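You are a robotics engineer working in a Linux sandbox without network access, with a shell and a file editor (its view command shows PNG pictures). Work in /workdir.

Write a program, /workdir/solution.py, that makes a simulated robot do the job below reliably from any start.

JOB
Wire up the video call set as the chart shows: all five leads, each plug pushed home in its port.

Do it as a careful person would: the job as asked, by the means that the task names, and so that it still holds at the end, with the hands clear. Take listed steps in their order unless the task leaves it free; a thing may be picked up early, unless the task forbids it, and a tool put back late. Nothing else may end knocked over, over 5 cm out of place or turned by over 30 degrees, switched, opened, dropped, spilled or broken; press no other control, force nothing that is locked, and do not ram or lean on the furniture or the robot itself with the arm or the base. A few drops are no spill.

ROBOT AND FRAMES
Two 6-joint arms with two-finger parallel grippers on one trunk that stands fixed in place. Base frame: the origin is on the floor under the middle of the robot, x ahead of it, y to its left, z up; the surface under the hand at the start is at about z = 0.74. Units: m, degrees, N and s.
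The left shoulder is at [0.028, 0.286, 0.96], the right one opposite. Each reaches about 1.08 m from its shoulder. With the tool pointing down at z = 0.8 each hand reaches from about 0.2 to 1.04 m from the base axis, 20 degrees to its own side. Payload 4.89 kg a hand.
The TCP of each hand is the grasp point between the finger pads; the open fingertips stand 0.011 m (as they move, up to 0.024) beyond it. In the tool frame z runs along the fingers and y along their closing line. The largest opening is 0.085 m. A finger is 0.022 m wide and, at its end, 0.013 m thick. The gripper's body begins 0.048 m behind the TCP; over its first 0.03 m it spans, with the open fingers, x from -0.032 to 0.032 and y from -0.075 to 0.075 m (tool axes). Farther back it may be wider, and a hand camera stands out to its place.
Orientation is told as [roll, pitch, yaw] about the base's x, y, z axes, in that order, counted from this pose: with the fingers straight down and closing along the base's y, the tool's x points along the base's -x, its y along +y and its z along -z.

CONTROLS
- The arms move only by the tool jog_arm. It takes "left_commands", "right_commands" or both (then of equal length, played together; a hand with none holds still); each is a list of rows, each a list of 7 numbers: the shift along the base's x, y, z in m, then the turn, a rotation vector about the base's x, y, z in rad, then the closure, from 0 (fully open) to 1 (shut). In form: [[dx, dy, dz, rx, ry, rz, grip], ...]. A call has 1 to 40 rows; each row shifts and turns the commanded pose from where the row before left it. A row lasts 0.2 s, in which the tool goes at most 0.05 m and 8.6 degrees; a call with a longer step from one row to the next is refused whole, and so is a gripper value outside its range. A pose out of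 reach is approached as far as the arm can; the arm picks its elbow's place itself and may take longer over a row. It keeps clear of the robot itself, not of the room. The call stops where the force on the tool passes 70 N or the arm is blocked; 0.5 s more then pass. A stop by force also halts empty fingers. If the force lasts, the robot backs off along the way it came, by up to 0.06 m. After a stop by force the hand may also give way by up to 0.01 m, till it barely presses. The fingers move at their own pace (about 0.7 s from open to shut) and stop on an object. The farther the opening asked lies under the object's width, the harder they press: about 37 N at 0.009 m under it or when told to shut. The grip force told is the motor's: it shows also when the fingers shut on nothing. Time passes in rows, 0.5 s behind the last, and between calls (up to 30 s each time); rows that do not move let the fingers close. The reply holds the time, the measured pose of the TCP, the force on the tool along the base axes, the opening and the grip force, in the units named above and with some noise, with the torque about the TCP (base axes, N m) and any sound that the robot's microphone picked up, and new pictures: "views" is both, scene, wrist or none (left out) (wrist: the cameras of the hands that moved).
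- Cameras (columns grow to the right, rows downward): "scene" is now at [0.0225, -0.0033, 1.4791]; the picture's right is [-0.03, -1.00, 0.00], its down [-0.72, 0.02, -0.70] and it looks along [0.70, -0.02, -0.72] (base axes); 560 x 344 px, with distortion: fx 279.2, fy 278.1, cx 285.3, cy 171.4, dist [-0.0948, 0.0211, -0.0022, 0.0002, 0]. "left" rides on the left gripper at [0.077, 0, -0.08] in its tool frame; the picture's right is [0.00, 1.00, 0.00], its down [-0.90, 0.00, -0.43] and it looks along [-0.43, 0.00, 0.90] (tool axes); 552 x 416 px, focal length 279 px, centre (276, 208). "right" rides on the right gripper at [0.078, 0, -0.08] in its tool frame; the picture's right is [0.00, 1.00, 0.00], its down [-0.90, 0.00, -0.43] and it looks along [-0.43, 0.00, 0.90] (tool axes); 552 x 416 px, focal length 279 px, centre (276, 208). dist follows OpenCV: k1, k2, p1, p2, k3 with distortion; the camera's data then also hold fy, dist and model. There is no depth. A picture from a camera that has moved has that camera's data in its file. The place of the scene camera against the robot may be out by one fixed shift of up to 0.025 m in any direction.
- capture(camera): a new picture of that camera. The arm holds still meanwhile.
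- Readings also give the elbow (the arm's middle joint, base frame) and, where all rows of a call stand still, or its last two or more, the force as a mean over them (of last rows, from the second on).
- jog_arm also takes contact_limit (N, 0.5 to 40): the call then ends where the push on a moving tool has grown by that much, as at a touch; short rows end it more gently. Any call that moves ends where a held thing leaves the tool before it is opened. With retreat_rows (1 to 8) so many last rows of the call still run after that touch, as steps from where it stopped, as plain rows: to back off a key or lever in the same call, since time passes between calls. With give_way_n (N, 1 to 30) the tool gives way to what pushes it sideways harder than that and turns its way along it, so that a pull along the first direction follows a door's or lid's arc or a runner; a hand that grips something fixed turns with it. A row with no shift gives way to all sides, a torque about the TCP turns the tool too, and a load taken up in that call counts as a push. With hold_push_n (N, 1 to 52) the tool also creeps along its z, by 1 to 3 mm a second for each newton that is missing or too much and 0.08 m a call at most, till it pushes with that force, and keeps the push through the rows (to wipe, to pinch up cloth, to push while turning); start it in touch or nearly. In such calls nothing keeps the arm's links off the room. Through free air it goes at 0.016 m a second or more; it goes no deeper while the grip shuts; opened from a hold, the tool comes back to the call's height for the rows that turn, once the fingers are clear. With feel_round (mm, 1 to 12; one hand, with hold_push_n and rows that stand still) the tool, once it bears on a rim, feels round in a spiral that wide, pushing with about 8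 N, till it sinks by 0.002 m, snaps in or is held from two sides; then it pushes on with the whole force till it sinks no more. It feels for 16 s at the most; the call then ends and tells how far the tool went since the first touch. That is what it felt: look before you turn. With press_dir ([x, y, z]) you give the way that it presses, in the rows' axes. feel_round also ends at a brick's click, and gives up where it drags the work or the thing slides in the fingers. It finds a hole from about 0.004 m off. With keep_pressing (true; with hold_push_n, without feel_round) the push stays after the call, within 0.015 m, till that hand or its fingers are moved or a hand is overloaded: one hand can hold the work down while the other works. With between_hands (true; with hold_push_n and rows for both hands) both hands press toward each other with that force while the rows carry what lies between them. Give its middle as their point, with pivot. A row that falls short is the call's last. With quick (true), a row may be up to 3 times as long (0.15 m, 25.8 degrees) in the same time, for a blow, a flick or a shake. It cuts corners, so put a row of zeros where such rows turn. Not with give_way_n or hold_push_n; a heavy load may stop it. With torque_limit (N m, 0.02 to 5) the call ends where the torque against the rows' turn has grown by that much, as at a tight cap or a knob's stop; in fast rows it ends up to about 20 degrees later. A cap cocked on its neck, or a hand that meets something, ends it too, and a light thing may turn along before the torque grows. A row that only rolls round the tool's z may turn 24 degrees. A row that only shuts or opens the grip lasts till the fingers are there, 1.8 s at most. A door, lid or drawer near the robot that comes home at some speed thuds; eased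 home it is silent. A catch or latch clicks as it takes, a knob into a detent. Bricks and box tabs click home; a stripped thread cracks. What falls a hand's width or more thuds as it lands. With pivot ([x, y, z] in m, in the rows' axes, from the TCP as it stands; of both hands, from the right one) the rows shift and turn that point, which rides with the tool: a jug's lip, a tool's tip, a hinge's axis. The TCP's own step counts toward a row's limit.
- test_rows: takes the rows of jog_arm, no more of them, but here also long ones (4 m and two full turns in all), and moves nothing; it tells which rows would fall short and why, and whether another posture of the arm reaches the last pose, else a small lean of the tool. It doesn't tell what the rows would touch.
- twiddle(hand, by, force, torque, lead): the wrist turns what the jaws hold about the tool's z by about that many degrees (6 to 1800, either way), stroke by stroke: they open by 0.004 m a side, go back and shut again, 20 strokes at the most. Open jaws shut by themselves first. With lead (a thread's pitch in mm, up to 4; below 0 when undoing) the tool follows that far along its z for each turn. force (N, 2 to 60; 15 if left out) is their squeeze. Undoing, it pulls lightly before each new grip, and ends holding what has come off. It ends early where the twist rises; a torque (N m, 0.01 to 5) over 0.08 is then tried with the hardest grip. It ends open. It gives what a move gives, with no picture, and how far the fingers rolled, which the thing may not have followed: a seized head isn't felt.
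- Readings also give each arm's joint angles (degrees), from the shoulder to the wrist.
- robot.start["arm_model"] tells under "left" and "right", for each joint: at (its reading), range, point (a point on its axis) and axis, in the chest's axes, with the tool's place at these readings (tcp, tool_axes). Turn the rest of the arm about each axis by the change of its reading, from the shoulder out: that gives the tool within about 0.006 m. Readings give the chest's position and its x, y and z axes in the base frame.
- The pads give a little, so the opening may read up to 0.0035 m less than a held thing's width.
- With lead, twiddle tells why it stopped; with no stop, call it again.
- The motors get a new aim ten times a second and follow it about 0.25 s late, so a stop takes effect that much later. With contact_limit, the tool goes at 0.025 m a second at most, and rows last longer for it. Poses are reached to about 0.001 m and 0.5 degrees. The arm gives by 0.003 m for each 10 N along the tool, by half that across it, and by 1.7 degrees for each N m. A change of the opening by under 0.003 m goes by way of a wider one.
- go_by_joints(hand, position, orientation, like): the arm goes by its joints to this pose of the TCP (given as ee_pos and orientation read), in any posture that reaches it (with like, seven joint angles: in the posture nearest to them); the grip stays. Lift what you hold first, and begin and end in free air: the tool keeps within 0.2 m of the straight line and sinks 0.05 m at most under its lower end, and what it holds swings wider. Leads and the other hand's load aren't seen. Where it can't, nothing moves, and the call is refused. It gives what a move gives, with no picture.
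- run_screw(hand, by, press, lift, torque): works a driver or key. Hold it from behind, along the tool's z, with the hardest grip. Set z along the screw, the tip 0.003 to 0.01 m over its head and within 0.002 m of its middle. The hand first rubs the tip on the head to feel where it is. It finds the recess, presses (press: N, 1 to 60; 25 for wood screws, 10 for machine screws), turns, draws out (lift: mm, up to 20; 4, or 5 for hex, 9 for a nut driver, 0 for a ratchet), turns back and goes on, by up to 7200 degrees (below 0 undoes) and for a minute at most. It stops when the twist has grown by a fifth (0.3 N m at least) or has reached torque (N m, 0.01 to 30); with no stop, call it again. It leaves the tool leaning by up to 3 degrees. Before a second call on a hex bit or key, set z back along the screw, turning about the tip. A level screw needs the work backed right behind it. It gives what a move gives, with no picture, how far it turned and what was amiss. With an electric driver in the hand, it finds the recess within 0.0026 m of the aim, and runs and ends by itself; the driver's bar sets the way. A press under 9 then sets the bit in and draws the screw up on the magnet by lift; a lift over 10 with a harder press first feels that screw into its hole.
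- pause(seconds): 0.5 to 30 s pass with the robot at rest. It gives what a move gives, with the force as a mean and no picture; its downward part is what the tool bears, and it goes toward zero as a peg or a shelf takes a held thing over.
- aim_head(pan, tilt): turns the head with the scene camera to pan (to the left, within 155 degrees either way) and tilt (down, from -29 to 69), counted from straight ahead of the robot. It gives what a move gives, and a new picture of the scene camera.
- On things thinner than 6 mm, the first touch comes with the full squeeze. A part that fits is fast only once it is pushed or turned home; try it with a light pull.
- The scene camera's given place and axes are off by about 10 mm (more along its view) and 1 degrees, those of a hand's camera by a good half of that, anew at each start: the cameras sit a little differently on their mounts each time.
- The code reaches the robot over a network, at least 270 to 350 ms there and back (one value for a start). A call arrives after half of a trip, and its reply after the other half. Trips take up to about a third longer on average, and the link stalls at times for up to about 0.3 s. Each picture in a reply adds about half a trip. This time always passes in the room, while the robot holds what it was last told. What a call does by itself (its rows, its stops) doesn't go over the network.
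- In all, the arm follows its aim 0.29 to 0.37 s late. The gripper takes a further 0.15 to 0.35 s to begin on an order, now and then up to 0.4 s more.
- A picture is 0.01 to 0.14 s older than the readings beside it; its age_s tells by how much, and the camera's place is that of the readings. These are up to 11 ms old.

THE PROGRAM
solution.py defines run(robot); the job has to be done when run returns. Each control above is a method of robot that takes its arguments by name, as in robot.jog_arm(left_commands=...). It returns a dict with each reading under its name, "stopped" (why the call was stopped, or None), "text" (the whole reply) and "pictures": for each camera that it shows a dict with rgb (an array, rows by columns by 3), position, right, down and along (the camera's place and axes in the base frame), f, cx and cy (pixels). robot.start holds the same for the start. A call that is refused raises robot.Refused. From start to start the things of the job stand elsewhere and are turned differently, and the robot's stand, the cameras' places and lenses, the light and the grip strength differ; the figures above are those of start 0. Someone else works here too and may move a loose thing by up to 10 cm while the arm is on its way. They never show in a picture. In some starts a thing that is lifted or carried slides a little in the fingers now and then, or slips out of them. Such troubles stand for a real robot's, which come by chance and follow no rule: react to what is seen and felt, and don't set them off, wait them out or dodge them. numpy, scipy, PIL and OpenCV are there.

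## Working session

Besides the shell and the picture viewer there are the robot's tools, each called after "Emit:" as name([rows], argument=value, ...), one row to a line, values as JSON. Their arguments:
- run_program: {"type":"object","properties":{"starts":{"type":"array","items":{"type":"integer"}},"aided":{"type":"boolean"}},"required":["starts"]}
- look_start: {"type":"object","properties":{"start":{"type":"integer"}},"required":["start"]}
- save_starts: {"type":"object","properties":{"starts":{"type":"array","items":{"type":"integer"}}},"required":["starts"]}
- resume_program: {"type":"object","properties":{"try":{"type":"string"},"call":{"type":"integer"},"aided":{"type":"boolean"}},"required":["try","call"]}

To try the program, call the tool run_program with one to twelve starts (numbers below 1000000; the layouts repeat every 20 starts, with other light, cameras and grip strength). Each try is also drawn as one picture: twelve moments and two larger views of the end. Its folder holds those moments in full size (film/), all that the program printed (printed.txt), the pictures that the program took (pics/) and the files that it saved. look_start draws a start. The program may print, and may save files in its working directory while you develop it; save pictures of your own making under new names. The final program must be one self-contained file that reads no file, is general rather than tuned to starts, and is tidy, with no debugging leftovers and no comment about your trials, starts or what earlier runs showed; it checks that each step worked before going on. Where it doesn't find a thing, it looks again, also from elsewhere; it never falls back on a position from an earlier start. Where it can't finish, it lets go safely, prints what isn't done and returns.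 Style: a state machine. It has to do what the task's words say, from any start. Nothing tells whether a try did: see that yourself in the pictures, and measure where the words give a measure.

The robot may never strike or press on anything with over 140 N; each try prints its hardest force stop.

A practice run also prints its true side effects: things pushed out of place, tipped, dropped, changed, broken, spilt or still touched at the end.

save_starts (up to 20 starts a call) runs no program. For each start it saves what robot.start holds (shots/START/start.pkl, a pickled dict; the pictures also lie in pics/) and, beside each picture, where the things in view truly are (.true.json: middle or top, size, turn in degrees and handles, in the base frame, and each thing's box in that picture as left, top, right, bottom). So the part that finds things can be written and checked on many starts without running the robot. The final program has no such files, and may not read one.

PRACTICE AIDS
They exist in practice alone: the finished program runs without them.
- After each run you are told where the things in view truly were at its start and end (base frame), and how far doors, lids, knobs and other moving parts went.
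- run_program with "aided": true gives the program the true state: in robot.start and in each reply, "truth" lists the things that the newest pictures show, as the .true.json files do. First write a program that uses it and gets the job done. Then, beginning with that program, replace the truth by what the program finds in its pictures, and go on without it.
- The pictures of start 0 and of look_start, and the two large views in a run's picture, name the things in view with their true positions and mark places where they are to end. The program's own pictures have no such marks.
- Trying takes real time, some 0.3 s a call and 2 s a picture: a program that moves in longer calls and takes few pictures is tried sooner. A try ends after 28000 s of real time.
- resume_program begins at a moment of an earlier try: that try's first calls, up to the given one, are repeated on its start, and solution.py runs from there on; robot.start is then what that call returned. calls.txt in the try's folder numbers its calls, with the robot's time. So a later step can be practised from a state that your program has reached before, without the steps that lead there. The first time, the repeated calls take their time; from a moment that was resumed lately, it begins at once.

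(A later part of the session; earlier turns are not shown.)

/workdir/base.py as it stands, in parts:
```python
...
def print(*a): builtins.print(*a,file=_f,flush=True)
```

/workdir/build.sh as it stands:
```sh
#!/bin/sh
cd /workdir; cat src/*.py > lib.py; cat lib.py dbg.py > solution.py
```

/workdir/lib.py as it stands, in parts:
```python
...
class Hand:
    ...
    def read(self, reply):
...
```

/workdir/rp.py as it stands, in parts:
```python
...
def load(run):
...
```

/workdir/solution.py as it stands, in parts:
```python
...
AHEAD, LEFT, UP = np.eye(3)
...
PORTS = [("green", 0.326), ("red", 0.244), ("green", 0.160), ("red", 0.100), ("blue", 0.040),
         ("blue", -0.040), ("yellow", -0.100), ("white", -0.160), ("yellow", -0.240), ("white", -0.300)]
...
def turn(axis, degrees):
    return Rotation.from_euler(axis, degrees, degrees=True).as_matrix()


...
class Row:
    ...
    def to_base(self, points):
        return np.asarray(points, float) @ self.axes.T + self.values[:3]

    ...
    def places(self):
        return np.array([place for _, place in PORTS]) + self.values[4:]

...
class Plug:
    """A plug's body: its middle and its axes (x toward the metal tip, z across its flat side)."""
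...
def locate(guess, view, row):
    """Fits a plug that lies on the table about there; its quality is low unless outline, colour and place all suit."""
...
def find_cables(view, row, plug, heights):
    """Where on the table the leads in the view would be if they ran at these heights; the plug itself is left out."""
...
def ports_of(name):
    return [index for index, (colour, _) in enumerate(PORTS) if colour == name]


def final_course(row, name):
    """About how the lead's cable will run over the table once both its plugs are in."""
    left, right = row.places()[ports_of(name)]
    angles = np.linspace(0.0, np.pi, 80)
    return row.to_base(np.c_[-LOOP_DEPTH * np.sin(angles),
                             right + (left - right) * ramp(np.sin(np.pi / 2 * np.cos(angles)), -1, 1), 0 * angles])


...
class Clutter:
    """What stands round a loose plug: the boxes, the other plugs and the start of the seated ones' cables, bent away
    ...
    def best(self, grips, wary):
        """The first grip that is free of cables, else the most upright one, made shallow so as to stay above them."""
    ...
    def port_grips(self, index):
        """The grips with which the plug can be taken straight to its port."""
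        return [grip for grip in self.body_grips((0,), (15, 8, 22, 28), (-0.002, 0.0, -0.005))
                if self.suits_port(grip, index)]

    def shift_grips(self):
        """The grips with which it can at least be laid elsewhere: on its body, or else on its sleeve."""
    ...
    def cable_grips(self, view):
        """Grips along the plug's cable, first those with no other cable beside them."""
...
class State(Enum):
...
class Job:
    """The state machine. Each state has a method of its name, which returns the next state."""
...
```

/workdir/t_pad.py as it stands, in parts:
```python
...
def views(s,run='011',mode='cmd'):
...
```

```bash
cd /workdir && cut -c1-190 runs/032_start9469/dbg.txt | head -120
```

```text
survey #3-22 -> OVERVIEW [814.7 -18.5 739.8 0. ] (cpu 16.0)
   gap 0 #27-32 None
   gap 1 #33-38 None
   gap 2 #39-44 None
   gap 4 #45-51 None
   gap 5 #52-58 None
   gap 6 #59-64 None
overview #23-64 -> INSPECT seated 379 | 0 g[-75 229] y30 q1.04; 1 r[-153 311] y57 q1.05; 2 g[-45 179] y32 q1.03; 4 b[-36 50] y-18 q1.03; 5 b[-139 21] y1 q1.03; 6 y[-161 -122] y32 q1.01; 8 y[
inspect #65-66 -> APPROACH port 0 l g[-76 229] y30 q1.05 try 1 SET_DOWN tilt 0 yaw 30 shift 0 clr 1.0 
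approach #67-69 -> GRASP 
grasp #70-71 -> SET_DOWN w10.8 g26 
     #72 [-76.8 228.4 85.3] F [0.1 -0.1 0.3] w0.0 stopped in row 7 (left hand): the held thing left the tool; the commanded pose is now the 
set_down #72-77 -> OVERVIEW 
overview #78-81 -> INSPECT seated 379 | 0 g[-70 229] y30 q1.05; 1 r[-154 311] y57 q1.05; 2 g[-45 180] y32 q1.05; 4 b[-36 49] y-19 q1.03; 5 b[-139 21] y1 q1.04; 6 y[-161 -123] y30 q0.99; 8 y[
inspect #82-83 -> APPROACH port 0 l g[-71 229] y30 q1.05 try 2 SET_DOWN tilt 0 yaw 30 shift 0 clr 4.5 entry [-8. 16.] 
approach #84-88 -> GRASP 
grasp #89-92 -> SET_DOWN w11.0 g26 
     #95 [-103.9 273.3 28.5] F [0.9 -0.7 -0.9] w10.9 stopped in row 13 (left hand): the force on the tool changed by as much as was asked; the 
set_down #93-99 -> OVERVIEW 
overview #100-103 -> INSPECT seated 379 | 0 g[-94 275] y29 q1.05; 1 r[-153 310] y57 q1.05; 2 g[-43 179] y33 q1.05; 4 b[-41 50] y-23 q1.02; 5 b[-125 5] y-19 q1.02; 6 y[-161 -124] y30 q1.02; 8
inspect #104-105 -> APPROACH port 1 l r[-154 311] y57 q1.05 try 1 CARRY tilt 15 yaw 57 shift -2 clr 1.0 
approach #106-108 -> GRASP 
grasp #109-110 -> CARRY w19.8 g26 
carry #111-113 -> INSERT w19.8 g26 
     #114 [-22.9 244.1 52.3] F [-1.7 0.4 -1.3] w19.8 heard: snap stopped in row 13 (left hand): the force on the tool changed by as much as was asked; the 
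insert #114-114 -> RELEASE at [0.2 -0.2 0.2] 
release #115-116 -> OVERVIEW 
overview #117-120 -> INSPECT seated 1379 | 0 g[-94 276] y30 q1.05; 2 g[-44 180] y32 q1.04; 4 b[-43 51] y-24 q1.01; 5 b[-125 5] y-19 q1.03; 6 y[-160 -123] y30 q1.02; 8 y[-148 -217] y6 q0.94 
inspect #121-122 -> APPROACH port 8 r y[-149 -215] y6 q1.02 try 1 CARRY tilt 8 yaw 6 shift -2 clr 4.5 entry [0. -4.] 
approach #123-127 -> GRASP 
grasp #128-131 -> CARRY w15.0 g26 
carry #132-134 -> INSERT w14.8 g25 
     #135 [-18.2 -239.2 54.6] F [-1.6 0. -0.3] w14.8 heard: snap stopped in row 15 (right hand): the force on the tool changed by as much as was asked; the
insert #135-135 -> RELEASE at [0.2 1.1 0.7] 
release #136-137 -> OVERVIEW 
overview #138-141 -> INSPECT seated 13789 | 0 g[-94 276] y30 q1.05; 2 g[-44 180] y32 q1.05; 4 b[-44 51] y-23 q1.02; 5 b[-126 6] y-20 q1.01; 6 y[-157 -117] y47 q1.00 
inspect #142-144 -> APPROACH port 6 r y[-158 -116] y48 q0.99 try 1 CARRY tilt 15 yaw 48 shift -2 clr 1.0 
approach #145-147 -> GRASP 
grasp #148-149 -> CARRY w15.3 g26 
carry #150-152 -> INSERT w15.3 g26 
     #153 [-20.5 -99.5 50.9] F [-1.2 -0.3 0.6] w15.3 heard: snap stopped in row 15 (right hand): the force on the tool changed by as much as was asked; the
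insert #153-153 -> RELEASE at [0.4 0.7 0. ] 
release #154-155 -> OVERVIEW 
overview #156-159 -> INSPECT seated 136789 | 0 g[-96 275] y29 q1.05; 2 g[-45 180] y32 q1.04; 4 b[-43 53] y-24 q1.02; 5 b[-125 7] y-20 q1.03 
inspect #160-162 -> APPROACH port 5 r b[-127 6] y-20 q1.05 try 1 CARRY tilt 15 yaw -20 shift -2 clr 1.0 
approach #163-165 -> GRASP 
grasp #166-167 -> CARRY w17.1 g26 
     #169 [-56. -40.7 82.1] F [0.2 -0.4 0. ] w0.1 stopped in row 11 (right hand): the held thing left the tool; the commanded pose is now th
carry #168-169 -> SET_DOWN w0.1 g21 
set_down #170-171 -> OVERVIEW 
overview #172-175 -> INSPECT seated 136789 | 0 g[-94 276] y30 q1.05; 2 g[-44 180] y32 q1.04; 4 b[-42 53] y-16 q1.03; 5 b[-55 -36] y-19 q0.97 
inspect #176-178 -> APPROACH port 5 r b[-54 -37] y-19 q1.00 try 1 CARRY tilt 15 yaw -19 shift -2 clr 1.0 
approach #179-181 -> GRASP 
grasp #182-183 -> CARRY w17.3 g26 
carry #184-186 -> INSERT w16.7 g26 
     #187 [-20.4 -39.5 52.9] F [-1.4 0.1 -0.2] w16.7 heard: snap stopped in row 13 (right hand): the force on the tool changed by as much as was asked; the
insert #187-187 -> RELEASE at [2.2 0.3 0.1] 
release #188-189 -> OVERVIEW 
overview #190-193 -> INSPECT seated 1356789 | 0 g[-95 276] y30 q1.05; 2 g[-45 180] y32 q1.05; 4 b[-40 50] y-6 q1.04 
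inspect #194-196 -> APPROACH port 4 l b[-41 51] y-6 q0.99 try 1 CARRY tilt 15 yaw -6 shift -2 clr 1.0 
approach #197-199 -> GRASP 
grasp #200-201 -> CARRY w16.7 g26 
carry #202-204 -> INSERT w16.7 g26 
     #205 [-22.8 40.7 52. ] F [-1.4 0.9 -0.4] w16.7 heard: snap stopped in row 13 (left hand): the force on the tool changed by as much as was asked; the 
insert #205-205 -> RELEASE at [-0.7 0.7 -0.3] 
release #206-207 -> OVERVIEW 
overview #208-211 -> INSPECT seated 13456789 | 0 g[-95 276] y30 q1.05; 2 g[-45 180] y32 q1.03 
inspect #212-213 -> APPROACH port 0 l g[-94 275] y30 q1.05 try 1 CARRY tilt 15 yaw 30 shift -2 clr 1.0 
approach #214-216 -> GRASP 
grasp #217-218 -> CARRY w10.7 g26 
carry #219-221 -> INSERT w11.4 g26 
     #222 [-22.1 326.3 52.2] F [-0.8 0.2 -0.6] w11.4 heard: snap stopped in row 16 (left hand): the force on the tool changed by as much as was asked; the 
insert #222-222 -> RELEASE at [0.2 0.7 0.4] 
release #223-224 -> OVERVIEW 
   gap 3 #229-235 None
overview #225-235 -> INSPECT seated 01456789 | 2 g[-31 177] y6 q1.05; 3 r[-30 110] y-28 q1.03 
inspect #236-237 -> APPROACH port 3 l r[-31 110] y-28 q1.03 try 1 CARRY tilt 15 yaw -28 shift -2 clr 1.0 
approach #238-240 -> GRASP 
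grasp #241-242 -> CARRY w20.1 g26 
carry #243-245 -> INSERT w20.1 g26 
     #246 [-22.1 99.6 51.4] F [-1. -0.2 -0.5] w20.1 heard: snap stopped in row 13 (left hand): the force on the tool changed by as much as was asked; the 
insert #246-246 -> RELEASE at [0.8 -0.9 -0.6] 
release #247-248 -> OVERVIEW 
overview #249-252 -> INSPECT seated 013456789 | 2 g[-27 176] y-5 q1.04 
inspect #253-254 -> APPROACH port 2 l g[-28 176] y-5 q1.05 try 1 CARRY tilt 15 yaw -5 shift -2 clr 1.0 
approach #255-257 -> GRASP 
grasp #258-259 -> CARRY w10.7 g26 
carry #260-262 -> INSERT w10.7 g26 
     #263 [-21.9 160.4 51. ] F [-2.9 0.4 -0.4] w11.2 heard: snap stopped in row 16 (left hand): the force on the tool changed by as much as was asked; the 
insert #263-263 -> RELEASE at [0.3 0.3 -0.2] 
release #264-265 -> OVERVIEW 
overview #266-269 -> FINAL_CHECK seated 0123456789 | 
   gap 0 #270-271 0.2
   gap 1 #272-273 0.4
   gap 2 #274-275 -0.3
   gap 3 #276-278 -0.2
   gap 4 #279-280 0.1
   gap 5 #281-283 0.7
   gap 6 #284-285 -0.3
   gap 7 #286-289 1.2
   gap 8 #290-291 -0.2
   gap 9 #292-293 0.0
final_check #270-293 -> FINISH 
finish #294-295 -> 
```

```bash
cd /workdir && cat > t_9469b.py <<'EOF'
import rp, rv
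from rp import *
get = load('031_start9469'); row = get.row
true = Plug('yellow', [0.692, -0.249, 0.7465], turn('z', -37))
top, side = get(138), get(149)
p = locate(true, side, row); print(p.position * 1e3, p.yaw, p.quality)
cables = find_cables(top, row, p, (0.002, 0.017, 0.032))
c = Clutter(row, p, [], set(range(10)) - {8}, cables)
print('covered', c.is_covered, 'port grips', len(c.port_grips(8)), 'shift', len(c.shift_grips()), 'cable', len(c.cable_grips(side)), len(c.cable_grips(top)))
g = c.best(c.port_grips(8), False); print(g.tilt, g.yaw, g.clearance, g.entry * 1e3, g.exits)
EOF
python3 t_9469b.py; ./build.sh; cat >> solution.py <<'EOF'

def lead_order(row, loose, seated):
    def covering(first, later):
        plugs = [plug for plug in loose.values() if plug.name == later]
        distances = cdist([plug.position[:2] for plug in plugs], final_course(row, first)[:, :2]).min(axis=1)
        return np.exp(-(distances / 0.02) ** 2).sum()
    names = list(dict.fromkeys(plug.name for plug in loose.values()))
    costs = {pair: covering(*pair) for pair in permutations(names, 2)}
    order = max(permutations(names), key=lambda order: sum(costs[pair] for pair in combinations(order, 2)))
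    return sorted(order, key=lambda name: seated.isdisjoint(ports_of(name)))
EOF
```

```text
row [ 0.8 -0.   0.7  0.3] 75 0.3419499585875059
[ 688.2 -246.2  746.5] -34.46596994768315 0.9097502587334467
covered True port grips 12 shift 15 cable 4 6
8 -34.46596994768316 0.0045 [-16. -16.   0.] [array([-0., -0.,  0.])]
```

Emit:
run_program(starts=[9469,1,3,4,7,10,12,15,16,18], aided=true)

```text
start 9469: the program ran to its end; ended at 782 s after 360 calls; force stops 0; side effects: none; picture: runs/033_start9469/film.png
truly, at the start (base frame, m): green lead middle [0.641, 0.12, 0.742]; green plug middle [0.74, 0.213, 0.745], turned -59.0 degrees; green plug middle [0.769, 0.161, 0.745], turned -60.0 degrees; red lead middle [0.523, 0.271, 0.742]; red plug middle [0.654, 0.29, 0.745], turned -95.0 degrees; red plug middle [0.649, 0.23, 0.745], turned -95.0 degrees; blue lead middle [0.542, 0.041, 0.743]; blue plug middle [0.67, 0.052, 0.745], turned -97.0 degrees; blue plug middle [0.672, 0.006, 0.745], turned -94.0 degrees; yellow lead middle [0.51, -0.201, 0.742]; yellow plug middle [0.629, -0.139, 0.746], turned -75.0 degrees; yellow plug middle [0.645, -0.197, 0.746], turned -75.0 degrees; white lead middle [0.648, -0.059, 0.742]; white plug middle [0.778, -0.032, 0.746], turned -91.0 degrees; white plug middle [0.776, -0.092, 0.746], turned -91.0 degrees; orange drive middle [0.56, -0.49, 0.748], turned -87.0 degrees
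truly, at the end (base frame, m): green lead middle [0.687, 0.19, 0.754]; green plug middle [0.803, 0.142, 0.77], turned -90.0 degrees; red lead middle [0.674, 0.156, 0.754]; red plug middle [0.799, 0.226, 0.77], turned -90.0 degrees; red plug middle [0.799, 0.082, 0.77], turned -90.0 degrees; blue lead middle [0.708, -0.084, 0.755]; blue plug middle [0.8, 0.022, 0.77], turned -90.0 degrees; blue plug middle [0.8, -0.058, 0.77], turned -90.0 degrees; yellow lead middle [0.676, -0.2, 0.754]; yellow plug middle [0.804, -0.118, 0.77], turned -90.0 degrees; yellow plug middle [0.804, -0.258, 0.77], turned -90.0 degrees; white lead middle [0.676, -0.23, 0.754]; white plug middle [0.801, -0.178, 0.77], turned -90.0 degrees; white plug middle [0.8, -0.318, 0.771], turned -91.0 degrees; power supply middle [0.62, 0.45, 0.781], turned 0.0 degrees; blue drive middle [0.71, -0.49, 0.748], turned -94.0 degrees
All five leads are plugged in.

start 1: the program ran to its end; ended at 618 s after 273 calls; force stops 0; side effects: none; picture: runs/033_start1/film.png
truly, at the start (base frame, m): green lead middle [0.654, 0.111, 0.742]; green plug middle [0.753, 0.202, 0.745], turned -61.0 degrees; green plug middle [0.783, 0.149, 0.745], turned -61.0 degrees; red lead middle [0.555, 0.368, 0.742]; red plug middle [0.688, 0.371, 0.745], turned -102.0 degrees; red plug middle [0.675, 0.312, 0.745], turned -102.0 degrees; blue lead middle [0.61, 0.012, 0.742]; blue plug middle [0.729, 0.07, 0.745], turned -77.0 degrees; blue plug middle [0.743, 0.012, 0.745], turned -77.0 degrees; yellow lead middle [0.506, -0.281, 0.743]; yellow plug middle [0.618, -0.207, 0.747], turned -66.0 degrees; yellow plug middle [0.639, -0.259, 0.746], turned -68.0 degrees; white lead middle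 [0.644, -0.162, 0.742]; white plug middle [0.74, -0.071, 0.746], turned -59.0 degrees; white plug middle [0.77, -0.123, 0.746], turned -59.0 degrees; power supply middle [0.62, 0.5, 0.781], turned 0.0 degrees
truly, at the end (base frame, m): green lead middle [0.695, 0.273, 0.754]; green plug middle [0.803, 0.192, 0.77], turned -90.0 degrees; red lead middle [0.674, 0.202, 0.754]; red plug middle [0.799, 0.276, 0.77], turned -90.0 degrees; red plug middle [0.799, 0.132, 0.77], turned -90.0 degrees; blue lead middle [0.673, 0.027, 0.755]; blue plug middle [0.8, 0.072, 0.77], turned -90.0 degrees; blue plug middle [0.8, -0.008, 0.771], turned -90.0 degrees; yellow lead middle [0.675, -0.132, 0.755]; yellow plug middle [0.803, -0.068, 0.77], turned -90.0 degrees; yellow plug middle [0.803, -0.208, 0.771], turned -90.0 degrees; white lead middle [0.675, -0.196, 0.753]; white plug middle [0.801, -0.128, 0.77], turned -90.0 degrees; white plug middle [0.801, -0.268, 0.77], turned -90.0 degrees; power supply middle [0.62, 0.5, 0.781], turned 0.0 degrees; blue drive middle [0.71, -0.44, 0.748], turned -94.0 degrees
truly, parts that move: green mailer left inner wall turns from 90 (shut) to 0 (open) degrees: 0 at the start, 0 to 0 on the way, 0 at the end
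All five leads are plugged in.

start 3: the program ran to its end; ended at 641 s after 267 calls; force stops 0; side effects: none; picture: runs/033_start3/film.png
truly, at the start (base frame, m): green lead middle [0.61, 0.212, 0.742]; green plug middle [0.744, 0.226, 0.745], turned -97.0 degrees; green plug middle [0.737, 0.167, 0.745], turned -97.0 degrees; red lead middle [0.622, 0.363, 0.742]; red plug middle [0.736, 0.43, 0.745], turned -73.0 degrees; red plug middle [0.754, 0.373, 0.745], turned -73.0 degrees; blue lead middle [0.66, -0.042, 0.743]; blue plug middle [0.752, 0.046, 0.745], turned -64.0 degrees; blue plug middle [0.791, -0.001, 0.745], turned -59.0 degrees; yellow lead middle [0.652, -0.228, 0.742]; yellow plug middle [0.767, -0.158, 0.746], turned -71.0 degrees; yellow plug middle [0.787, -0.215, 0.746], turned -72.0 degrees; white lead middle [0.545, -0.101, 0.742]; white plug middle [0.659, -0.033, 0.746], turned -71.0 degrees; white plug middle [0.677, -0.09, 0.746], turned -72.0 degrees; power supply middle [0.62, 0.55, 0.781], turned 0.0 degrees
truly, at the end (base frame, m): green lead middle [0.677, 0.316, 0.754]; green plug middle [0.803, 0.242, 0.77], turned -90.0 degrees; red lead middle [0.682, 0.287, 0.752]; red plug middle [0.799, 0.326, 0.77], turned -90.0 degrees; red plug middle [0.799, 0.182, 0.769], turned -90.0 degrees; blue lead middle [0.681, 0.089, 0.755]; blue plug middle [0.8, 0.042, 0.77], turned -90.0 degrees; blue plug middle [0.8, 0.122, 0.77], turned -90.0 degrees; yellow lead middle [0.718, -0.142, 0.758]; yellow plug middle [0.803, -0.158, 0.77], turned -90.0 degrees; yellow plug middle [0.803, -0.019, 0.77], turned -87.0 degrees; white lead middle [0.674, -0.15, 0.754]; white plug middle [0.801, -0.078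, 0.77], turned -91.0 degrees; white plug middle [0.801, -0.218, 0.77], turned -90.0 degrees; power supply middle [0.62, 0.55, 0.781], turned 0.0 degrees; blue drive middle [0.71, -0.39, 0.748], turned -94.0 degrees
All five leads are plugged in.

start 4: the program ran to its end; ended at 766 s after 319 calls; force stops 0; side effects: none; picture: runs/033_start4/film.png
truly, at the start (base frame, m): green lead middle [0.597, 0.093, 0.742]; green plug middle [0.689, 0.055, 0.745], turned -89.0 degrees; green plug middle [0.691, -0.005, 0.745], turned -89.0 degrees; red lead middle [0.53, 0.268, 0.742]; red plug middle [0.662, 0.286, 0.745], turned -96.0 degrees; red plug middle [0.656, 0.226, 0.745], turned -96.0 degrees; blue lead middle [0.478, 0.036, 0.742]; blue plug middle [0.61, 0.054, 0.745], turned -95.0 degrees; blue plug middle [0.604, -0.006, 0.745], turned -95.0 degrees; yellow lead middle [0.455, -0.297, 0.742]; yellow plug middle [0.555, -0.207, 0.746], turned -61.0 degrees; yellow plug middle [0.585, -0.259, 0.746], turned -61.0 degrees; white lead middle [0.591, -0.168, 0.742]; white plug middle [0.707, -0.153, 0.746], turned -75.0 degrees; white plug middle [0.723, -0.211, 0.746], turned -75.0 degrees; orange drive middle [0.51, -0.49, 0.748], turned -87.0 degrees
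truly, at the end (base frame, m): green lead middle [0.672, 0.192, 0.777]; green plug middle [0.753, 0.308, 0.77], turned -89.0 degrees; green plug middle [0.753, 0.142, 0.77], turned -89.0 degrees; red lead middle [0.624, 0.152, 0.754]; red plug middle [0.749, 0.226, 0.77], turned -90.0 degrees; red plug middle [0.749, 0.082, 0.77], turned -90.0 degrees; blue lead middle [0.623, -0.023, 0.753]; blue plug middle [0.75, 0.022, 0.77], turned -90.0 degrees; blue plug middle [0.751, -0.058, 0.77], turned -90.0 degrees; yellow lead middle [0.626, -0.182, 0.752]; yellow plug middle [0.753, -0.118, 0.77], turned -90.0 degrees; yellow plug middle [0.754, -0.258, 0.77], turned -90.0 degrees; white lead middle [0.651, -0.195, 0.753]; white plug middle [0.751, -0.178, 0.77], turned -90.0 degrees; white plug middle [0.751, -0.317, 0.77], turned -92.0 degrees; power supply middle [0.57, 0.45, 0.781], turned 0.0 degrees
All five leads are plugged in.

start 7: the program ran to its end; ended at 609 s after 262 calls; force stops 0; side effects: none; picture: runs/033_start7/film.png
truly, at the start (base frame, m): green lead middle [0.565, 0.191, 0.742]; green plug middle [0.695, 0.227, 0.745], turned -87.0 degrees; green plug middle [0.698, 0.167, 0.745], turned -87.0 degrees; red lead middle [0.63, 0.38, 0.742]; red plug middle [0.762, 0.372, 0.745], turned -107.0 degrees; red plug middle [0.745, 0.314, 0.745], turned -107.0 degrees; blue lead middle [0.648, 0.032, 0.742]; blue plug middle [0.773, 0.075, 0.745], turned -84.0 degrees; blue plug middle [0.78, 0.015, 0.745], turned -84.0 degrees; yellow lead middle [0.638, -0.186, 0.742]; yellow plug middle [0.764, -0.234, 0.746], turned -124.0 degrees; yellow plug middle [0.731, -0.284, 0.746], turned -124.0 degrees; white lead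 middle [0.605, -0.047, 0.742]; white plug middle [0.735, -0.021, 0.746], turned -92.0 degrees; white plug middle [0.733, -0.081, 0.746], turned -92.0 degrees; power supply middle [0.62, 0.5, 0.781], turned 0.0 degrees
truly, at the end (base frame, m): green lead middle [0.677, 0.268, 0.754]; green plug middle [0.803, 0.192, 0.77], turned -90.0 degrees; red lead middle [0.708, 0.251, 0.757]; red plug middle [0.799, 0.132, 0.77], turned -91.0 degrees; red plug middle [0.799, 0.276, 0.77], turned -90.0 degrees; blue lead middle [0.673, 0.037, 0.754]; blue plug middle [0.8, 0.072, 0.77], turned -90.0 degrees; blue plug middle [0.8, -0.008, 0.77], turned -90.0 degrees; yellow lead middle [0.678, -0.158, 0.752]; yellow plug middle [0.804, -0.068, 0.77], turned -90.0 degrees; yellow plug middle [0.804, -0.208, 0.77], turned -90.0 degrees; white lead middle [0.676, -0.185, 0.755]; white plug middle [0.801, -0.128, 0.77], turned -90.0 degrees; white plug middle [0.801, -0.268, 0.77], turned -90.0 degrees; power supply middle [0.62, 0.5, 0.781], turned 0.0 degrees; blue drive middle [0.71, -0.44, 0.748], turned -94.0 degrees
All five leads are plugged in.

start 10: the program ran to its end; ended at 785 s after 343 calls; force stops 0; side effects: none; picture: runs/033_start10/film.png
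truly, at the start (base frame, m): green lead middle [0.663, 0.074, 0.742]; green plug middle [0.789, 0.124, 0.745], turned -115.0 degrees; green plug middle [0.764, 0.069, 0.745], turned -115.0 degrees; red lead middle [0.565, 0.132, 0.742]; red plug middle [0.693, 0.165, 0.745], turned -88.0 degrees; red plug middle [0.695, 0.105, 0.745], turned -88.0 degrees; blue lead middle [0.593, -0.128, 0.742]; blue plug middle [0.724, -0.108, 0.745], turned -94.0 degrees; blue plug middle [0.72, -0.167, 0.745], turned -94.0 degrees; yellow lead middle [0.511, -0.382, 0.742]; yellow plug middle [0.626, -0.312, 0.746], turned -72.0 degrees; yellow plug middle [0.645, -0.369, 0.746], turned -72.0 degrees; white lead middle [0.518, -0.277, 0.742]; white plug middle [0.629, -0.205, 0.746], turned -70.0 degrees; white plug middle [0.65, -0.261, 0.746], turned -70.0 degrees; power supply middle [0.62, 0.35, 0.781], turned 0.0 degrees
truly, at the end (base frame, m): green lead middle [0.7, 0.123, 0.756]; green plug middle [0.803, 0.042, 0.77], turned -90.0 degrees; green plug middle [0.803, 0.208, 0.77], turned -90.0 degrees; red lead middle [0.676, 0.069, 0.753]; red plug middle [0.799, 0.126, 0.77], turned -90.0 degrees; red plug middle [0.799, -0.018, 0.77], turned -90.0 degrees; blue lead middle [0.673, -0.113, 0.755]; blue plug middle [0.8, -0.078, 0.77], turned -90.0 degrees; blue plug middle [0.8, -0.158, 0.771], turned -90.0 degrees; yellow lead middle [0.675, -0.292, 0.756]; yellow plug middle [0.804, -0.218, 0.77], turned -90.0 degrees; yellow plug middle [0.803, -0.358, 0.77], turned -90.0 degrees; white lead middle [0.688, -0.317, 0.756]; white plug middle [0.801, -0.278, 0.77], turned -89.0 degrees; white plug middle [0.801, -0.418, 0.77], turned -91.0 degrees; power supply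 middle [0.62, 0.35, 0.781], turned 0.0 degrees
All five leads are plugged in.

start 12: the program ran to its end; ended at 606 s after 270 calls; force stops 0; side effects: none; picture: runs/033_start12/film.png
truly, at the start (base frame, m): green lead middle [0.55, 0.355, 0.743]; green plug middle [0.684, 0.345, 0.745], turned -107.0 degrees; green plug middle [0.667, 0.288, 0.745], turned -107.0 degrees; red lead middle [0.472, 0.387, 0.742]; red plug middle [0.603, 0.402, 0.745], turned -97.0 degrees; red plug middle [0.596, 0.342, 0.745], turned -97.0 degrees; blue lead middle [0.539, 0.019, 0.743]; blue plug middle [0.627, 0.116, 0.745], turned -56.0 degrees; blue plug middle [0.663, 0.068, 0.745], turned -58.0 degrees; yellow lead middle [0.437, -0.247, 0.742]; yellow plug middle [0.542, -0.163, 0.746], turned -64.0 degrees; yellow plug middle [0.568, -0.217, 0.746], turned -64.0 degrees; white lead middle [0.531, -0.065, 0.743]; white plug middle [0.656, -0.02, 0.746], turned -82.0 degrees; white plug middle [0.662, -0.079, 0.746], turned -86.0 degrees; power supply middle [0.52, 0.55, 0.781], turned 0.0 degrees
truly, at the end (base frame, m): green lead middle [0.584, 0.293, 0.753]; green plug middle [0.703, 0.242, 0.77], turned -90.0 degrees; red lead middle [0.574, 0.261, 0.754]; red plug middle [0.699, 0.326, 0.77], turned -90.0 degrees; red plug middle [0.699, 0.182, 0.77], turned -90.0 degrees; blue lead middle [0.595, 0.025, 0.756]; blue plug middle [0.7, 0.122, 0.77], turned -89.0 degrees; blue plug middle [0.7, 0.042, 0.77], turned -90.0 degrees; yellow lead middle [0.576, -0.095, 0.754]; yellow plug middle [0.703, -0.018, 0.77], turned -90.0 degrees; yellow plug middle [0.704, -0.158, 0.77], turned -90.0 degrees; white lead middle [0.58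, -0.121, 0.753]; white plug middle [0.701, -0.078, 0.77], turned -90.0 degrees; white plug middle [0.701, -0.218, 0.77], turned -90.0 degrees; power supply middle [0.52, 0.55, 0.781], turned 0.0 degrees; blue drive middle [0.61, -0.39, 0.748], turned -94.0 degrees
All five leads are plugged in.

start 15: the program ran to its end; ended at 625 s after 275 calls; force stops 0; side effects: none; picture: runs/033_start15/film.png
truly, at the start (base frame, m): green lead middle [0.649, 0.171, 0.742]; green plug middle [0.783, 0.156, 0.745], turned -110.0 degrees; green plug middle [0.762, 0.099, 0.745], turned -110.0 degrees; red lead middle [0.656, 0.27, 0.742]; red plug middle [0.79, 0.276, 0.745], turned -95.0 degrees; red plug middle [0.775, 0.219, 0.745], turned -106.0 degrees; blue lead middle [0.559, -0.08, 0.742]; blue plug middle [0.685, -0.039, 0.745], turned -85.0 degrees; blue plug middle [0.691, -0.099, 0.745], turned -85.0 degrees; yellow lead middle [0.579, -0.367, 0.742]; yellow plug middle [0.707, -0.323, 0.746], turned -84.0 degrees; yellow plug middle [0.713, -0.383, 0.746], turned -84.0 degrees; white lead middle [0.616, -0.25, 0.742]; white plug middle [0.728, -0.179, 0.746], turned -71.0 degrees; white plug middle [0.748, -0.236, 0.746], turned -71.0 degrees; power supply middle [0.62, 0.4, 0.781], turned 0.0 degrees
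truly, at the end (base frame, m): green lead middle [0.676, 0.172, 0.754]; green plug middle [0.803, 0.258, 0.77], turned -90.0 degrees; green plug middle [0.803, 0.092, 0.77], turned -90.0 degrees; red lead middle [0.688, 0.105, 0.756]; red plug middle [0.799, 0.032, 0.77], turned -90.0 degrees; red plug middle [0.799, 0.176, 0.77], turned -90.0 degrees; blue lead middle [0.673, -0.063, 0.754]; blue plug middle [0.801, -0.028, 0.77], turned -90.0 degrees; blue plug middle [0.801, -0.108, 0.77], turned -90.0 degrees; yellow lead middle [0.684, -0.271, 0.752]; yellow plug middle [0.804, -0.167, 0.77], turned -90.0 degrees; yellow plug middle [0.804, -0.307, 0.77], turned -90.0 degrees; white lead middle [0.675, -0.294, 0.754]; white plug middle [0.801, -0.228, 0.77], turned -90.0 degrees; white plug middle [0.801, -0.368, 0.77], turned -90.0 degrees; power supply middle [0.62, 0.4, 0.781], turned 0.0 degrees
All five leads are plugged in.

start 16: the program ran to its end; ended at 620 s after 272 calls; force stops 0; side effects: none; picture: runs/033_start16/film.png
truly, at the start (base frame, m): green lead middle [0.584, 0.125, 0.742]; green plug middle [0.694, 0.203, 0.745], turned -67.0 degrees; green plug middle [0.717, 0.148, 0.745], turned -67.0 degrees; red lead middle [0.468, 0.193, 0.742]; red plug middle [0.574, 0.273, 0.745], turned -66.0 degrees; red plug middle [0.598, 0.218, 0.745], turned -66.0 degrees; blue lead middle [0.606, -0.014, 0.742]; blue plug middle [0.738, 0.003, 0.745], turned -96.0 degrees; blue plug middle [0.732, -0.057, 0.745], turned -96.0 degrees; yellow lead middle [0.429, -0.31, 0.741]; yellow plug middle [0.521, -0.213, 0.746], turned -56.0 degrees; yellow plug middle [0.555, -0.263, 0.746], turned -56.0 degrees; white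 lead middle [0.565, -0.14, 0.742]; white plug middle [0.696, -0.159, 0.746], turned -111.0 degrees; white plug middle [0.674, -0.215, 0.746], turned -111.0 degrees; power supply middle [0.57, 0.45, 0.781], turned 0.0 degrees
truly, at the end (base frame, m): green lead middle [0.635, 0.193, 0.754]; green plug middle [0.753, 0.308, 0.77], turned -90.0 degrees; green plug middle [0.753, 0.142, 0.77], turned -90.0 degrees; red lead middle [0.624, 0.16, 0.754]; red plug middle [0.749, 0.226, 0.77], turned -90.0 degrees; red plug middle [0.749, 0.082, 0.77], turned -90.0 degrees; blue lead middle [0.623, -0.013, 0.754]; blue plug middle [0.751, 0.022, 0.77], turned -90.0 degrees; blue plug middle [0.75, -0.058, 0.77], turned -90.0 degrees; yellow lead middle [0.627, -0.178, 0.753]; yellow plug middle [0.754, -0.118, 0.77], turned -90.0 degrees; yellow plug middle [0.753, -0.258, 0.77], turned -90.0 degrees; white lead middle [0.624, -0.248, 0.754]; white plug middle [0.751, -0.178, 0.77], turned -90.0 degrees; white plug middle [0.751, -0.318, 0.77], turned -90.0 degrees; power supply middle [0.57, 0.45, 0.781], turned 0.0 degrees
All five leads are plugged in.

start 18: the program ran to its end; ended at 649 s after 285 calls; force stops 0; side effects: none; picture: runs/033_start18/film.png
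truly, at the start (base frame, m): green lead middle [0.556, 0.08, 0.742]; green plug middle [0.685, 0.116, 0.745], turned -87.0 degrees; green plug middle [0.688, 0.059, 0.745], turned -87.0 degrees; red lead middle [0.588, 0.202, 0.742]; red plug middle [0.72, 0.212, 0.745], turned -99.0 degrees; red plug middle [0.711, 0.153, 0.745], turned -99.0 degrees; blue lead middle [0.598, 0.014, 0.744]; blue plug middle [0.721, -0.038, 0.745], turned -122.0 degrees; blue plug middle [0.684, -0.085, 0.745], turned -124.0 degrees; yellow lead middle [0.534, -0.334, 0.742]; yellow plug middle [0.657, -0.279, 0.746], turned -79.0 degrees; yellow plug middle [0.669, -0.338, 0.746], turned -79.0 degrees; white lead middle [0.624, -0.234, 0.742]; white plug middle [0.734, -0.161, 0.746], turned -69.0 degrees; white plug middle [0.755, -0.217, 0.746], turned -69.0 degrees; power supply middle [0.62, 0.4, 0.781], turned 0.0 degrees
truly, at the end (base frame, m): green lead middle [0.677, 0.166, 0.754]; green plug middle [0.803, 0.258, 0.77], turned -90.0 degrees; green plug middle [0.803, 0.092, 0.77], turned -90.0 degrees; red lead middle [0.682, 0.138, 0.753]; red plug middle [0.799, 0.176, 0.77], turned -90.0 degrees; red plug middle [0.799, 0.033, 0.77], turned -91.0 degrees; blue lead middle [0.673, -0.073, 0.754]; blue plug middle [0.8, -0.028, 0.77], turned -90.0 degrees; blue plug middle [0.801, -0.107, 0.77], turned -90.0 degrees; yellow lead middle [0.676, -0.247, 0.754]; yellow plug middle [0.804, -0.167, 0.77], turned -90.0 degrees; yellow plug middle [0.804, -0.308, 0.77], turned -90.0 degrees; white lead middle [0.679, -0.274, 0.753]; white plug middle [0.801, -0.228, 0.77], turned -90.0 degrees; white plug middle [0.801, -0.368, 0.77], turned -90.0 degrees; power supply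 middle [0.62, 0.4, 0.781], turned 0.0 degrees
All five leads are plugged in.
```

```bash
cd /workdir && python3 - <<'EOF'
import re, glob, pickle
for d in sorted(glob.glob('runs/033_*')):
    t = open(d + '/dbg.txt').read()
    ns = []; f = open(d + '/views.pkl', 'rb')
    while True:
        try: ns.append(pickle.load(f)['n'])
        except EOFError: break
    ins = re.findall(r'(?m)^inspect #(\d+)-(\d+) -> (.*)$', t)
    print(d[5:], len(ins), 'inspects', t.count('left the tool'), 'slips', t.count('Traceback'))
    lines = t.split('\n')
    for a, b, rest in ins:
        k = [n for n in ns if int(a) <= n <= int(b)]
        if len(k) > 1:
            i = next(i for i, l in enumerate(lines) if l.startswith('inspect #%s-' % a))
            nxt = []
            for l in lines[i + 1:]:
                if l.startswith('overview'): break
                if not l.startswith(' '): nxt.append(l.split()[0] + '>' + l.split()[3])
            print('    looks', k, rest[:110], ' '.join(nxt))
EOF
```

```text
033_start1 12 inspects 0 slips 0
033_start10 15 inspects 0 slips 0
033_start12 12 inspects 0 slips 0
033_start15 12 inspects 0 slips 0
033_start16 12 inspects 0 slips 0
    looks [136, 138, 140] APPROACH port 6 r y[-223 -216] y27 q0.77 try 1 SET_DOWN tilt 0 yaw 27 shift -27 clr 1.0 entry [-12. 12.]  approach>GRASP grasp>SET_DOWN set_down>OVERVIEW
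033_start18 13 inspects 1 slips 0
033_start3 12 inspects 0 slips 0
033_start4 12 inspects 0 slips 0
033_start7 11 inspects 0 slips 0
033_start9469 16 inspects 1 slips 0
```

```bash
cd /workdir && cat > x_cover.py <<'EOF'

STAGE = [(6, 7), (8, 9), (2, 3), (0, 1)]
_rng = np.random.default_rng()
_ov, _fp, _lo = Job.overview, Job.free_place, lead_order
def _ov2(J):
    r = _ov(J); J.staged = None
    while r is State.INSPECT and STAGE:
        mine, over = STAGE.pop(0)
        if mine in J.loose:
            J.port, J.lead = mine, PORTS[over][0]
            J.staged = J.row.to_base([_rng.uniform(-0.115, -0.08), J.row.places()[over], 0.0])
            break
    return r
def _fp2(J, toward=None):
    return _fp(J, toward) if J.staged is None else J.staged + UP * J.plug.size[2] / 2
def lead_order(row, loose, seated):
    return sorted(_lo(row, loose, seated), key=lambda name: (seated.isdisjoint(ports_of(name)), name not in ("white", "red")))
Job.overview, Job.free_place = _ov2, _fp2
EOF
cat > side.py <<'EOF'
import re, glob, pickle, sys
for d in sorted(glob.glob('runs/%s_*' % sys.argv[1])):
    t = open(d + '/dbg.txt').read()
    ns = []; f = open(d + '/views.pkl', 'rb')
    while True:
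        try: ns.append(pickle.load(f)['n'])
        except EOFError: break
    ins = re.findall(r'(?m)^inspect #(\d+)-(\d+) -> (.*)$', t)
    print(d[5:], len(ins), 'inspects', t.count('left the tool'), 'slips', t.count('Traceback'))
    lines = t.split('\n')
    for a, b, rest in ins:
        k = [n for n in ns if int(a) <= n <= int(b)]
        if len(k) > 1:
            i = next(i for i, l in enumerate(lines) if l.startswith('inspect #%s-' % a))
            nxt = []
            for l in lines[i + 1:]:
                if l.startswith('overview'): break
                if l and not l.startswith(' '): nxt.append(l.split()[3][:4])
            print('    looks', k, rest[:100].replace('APPROACH ', ''), '>'.join(nxt))
EOF
./build.sh; cat x_cover.py >> solution.py; python3 -m py_compile solution.py
```

```text
(no output)
```

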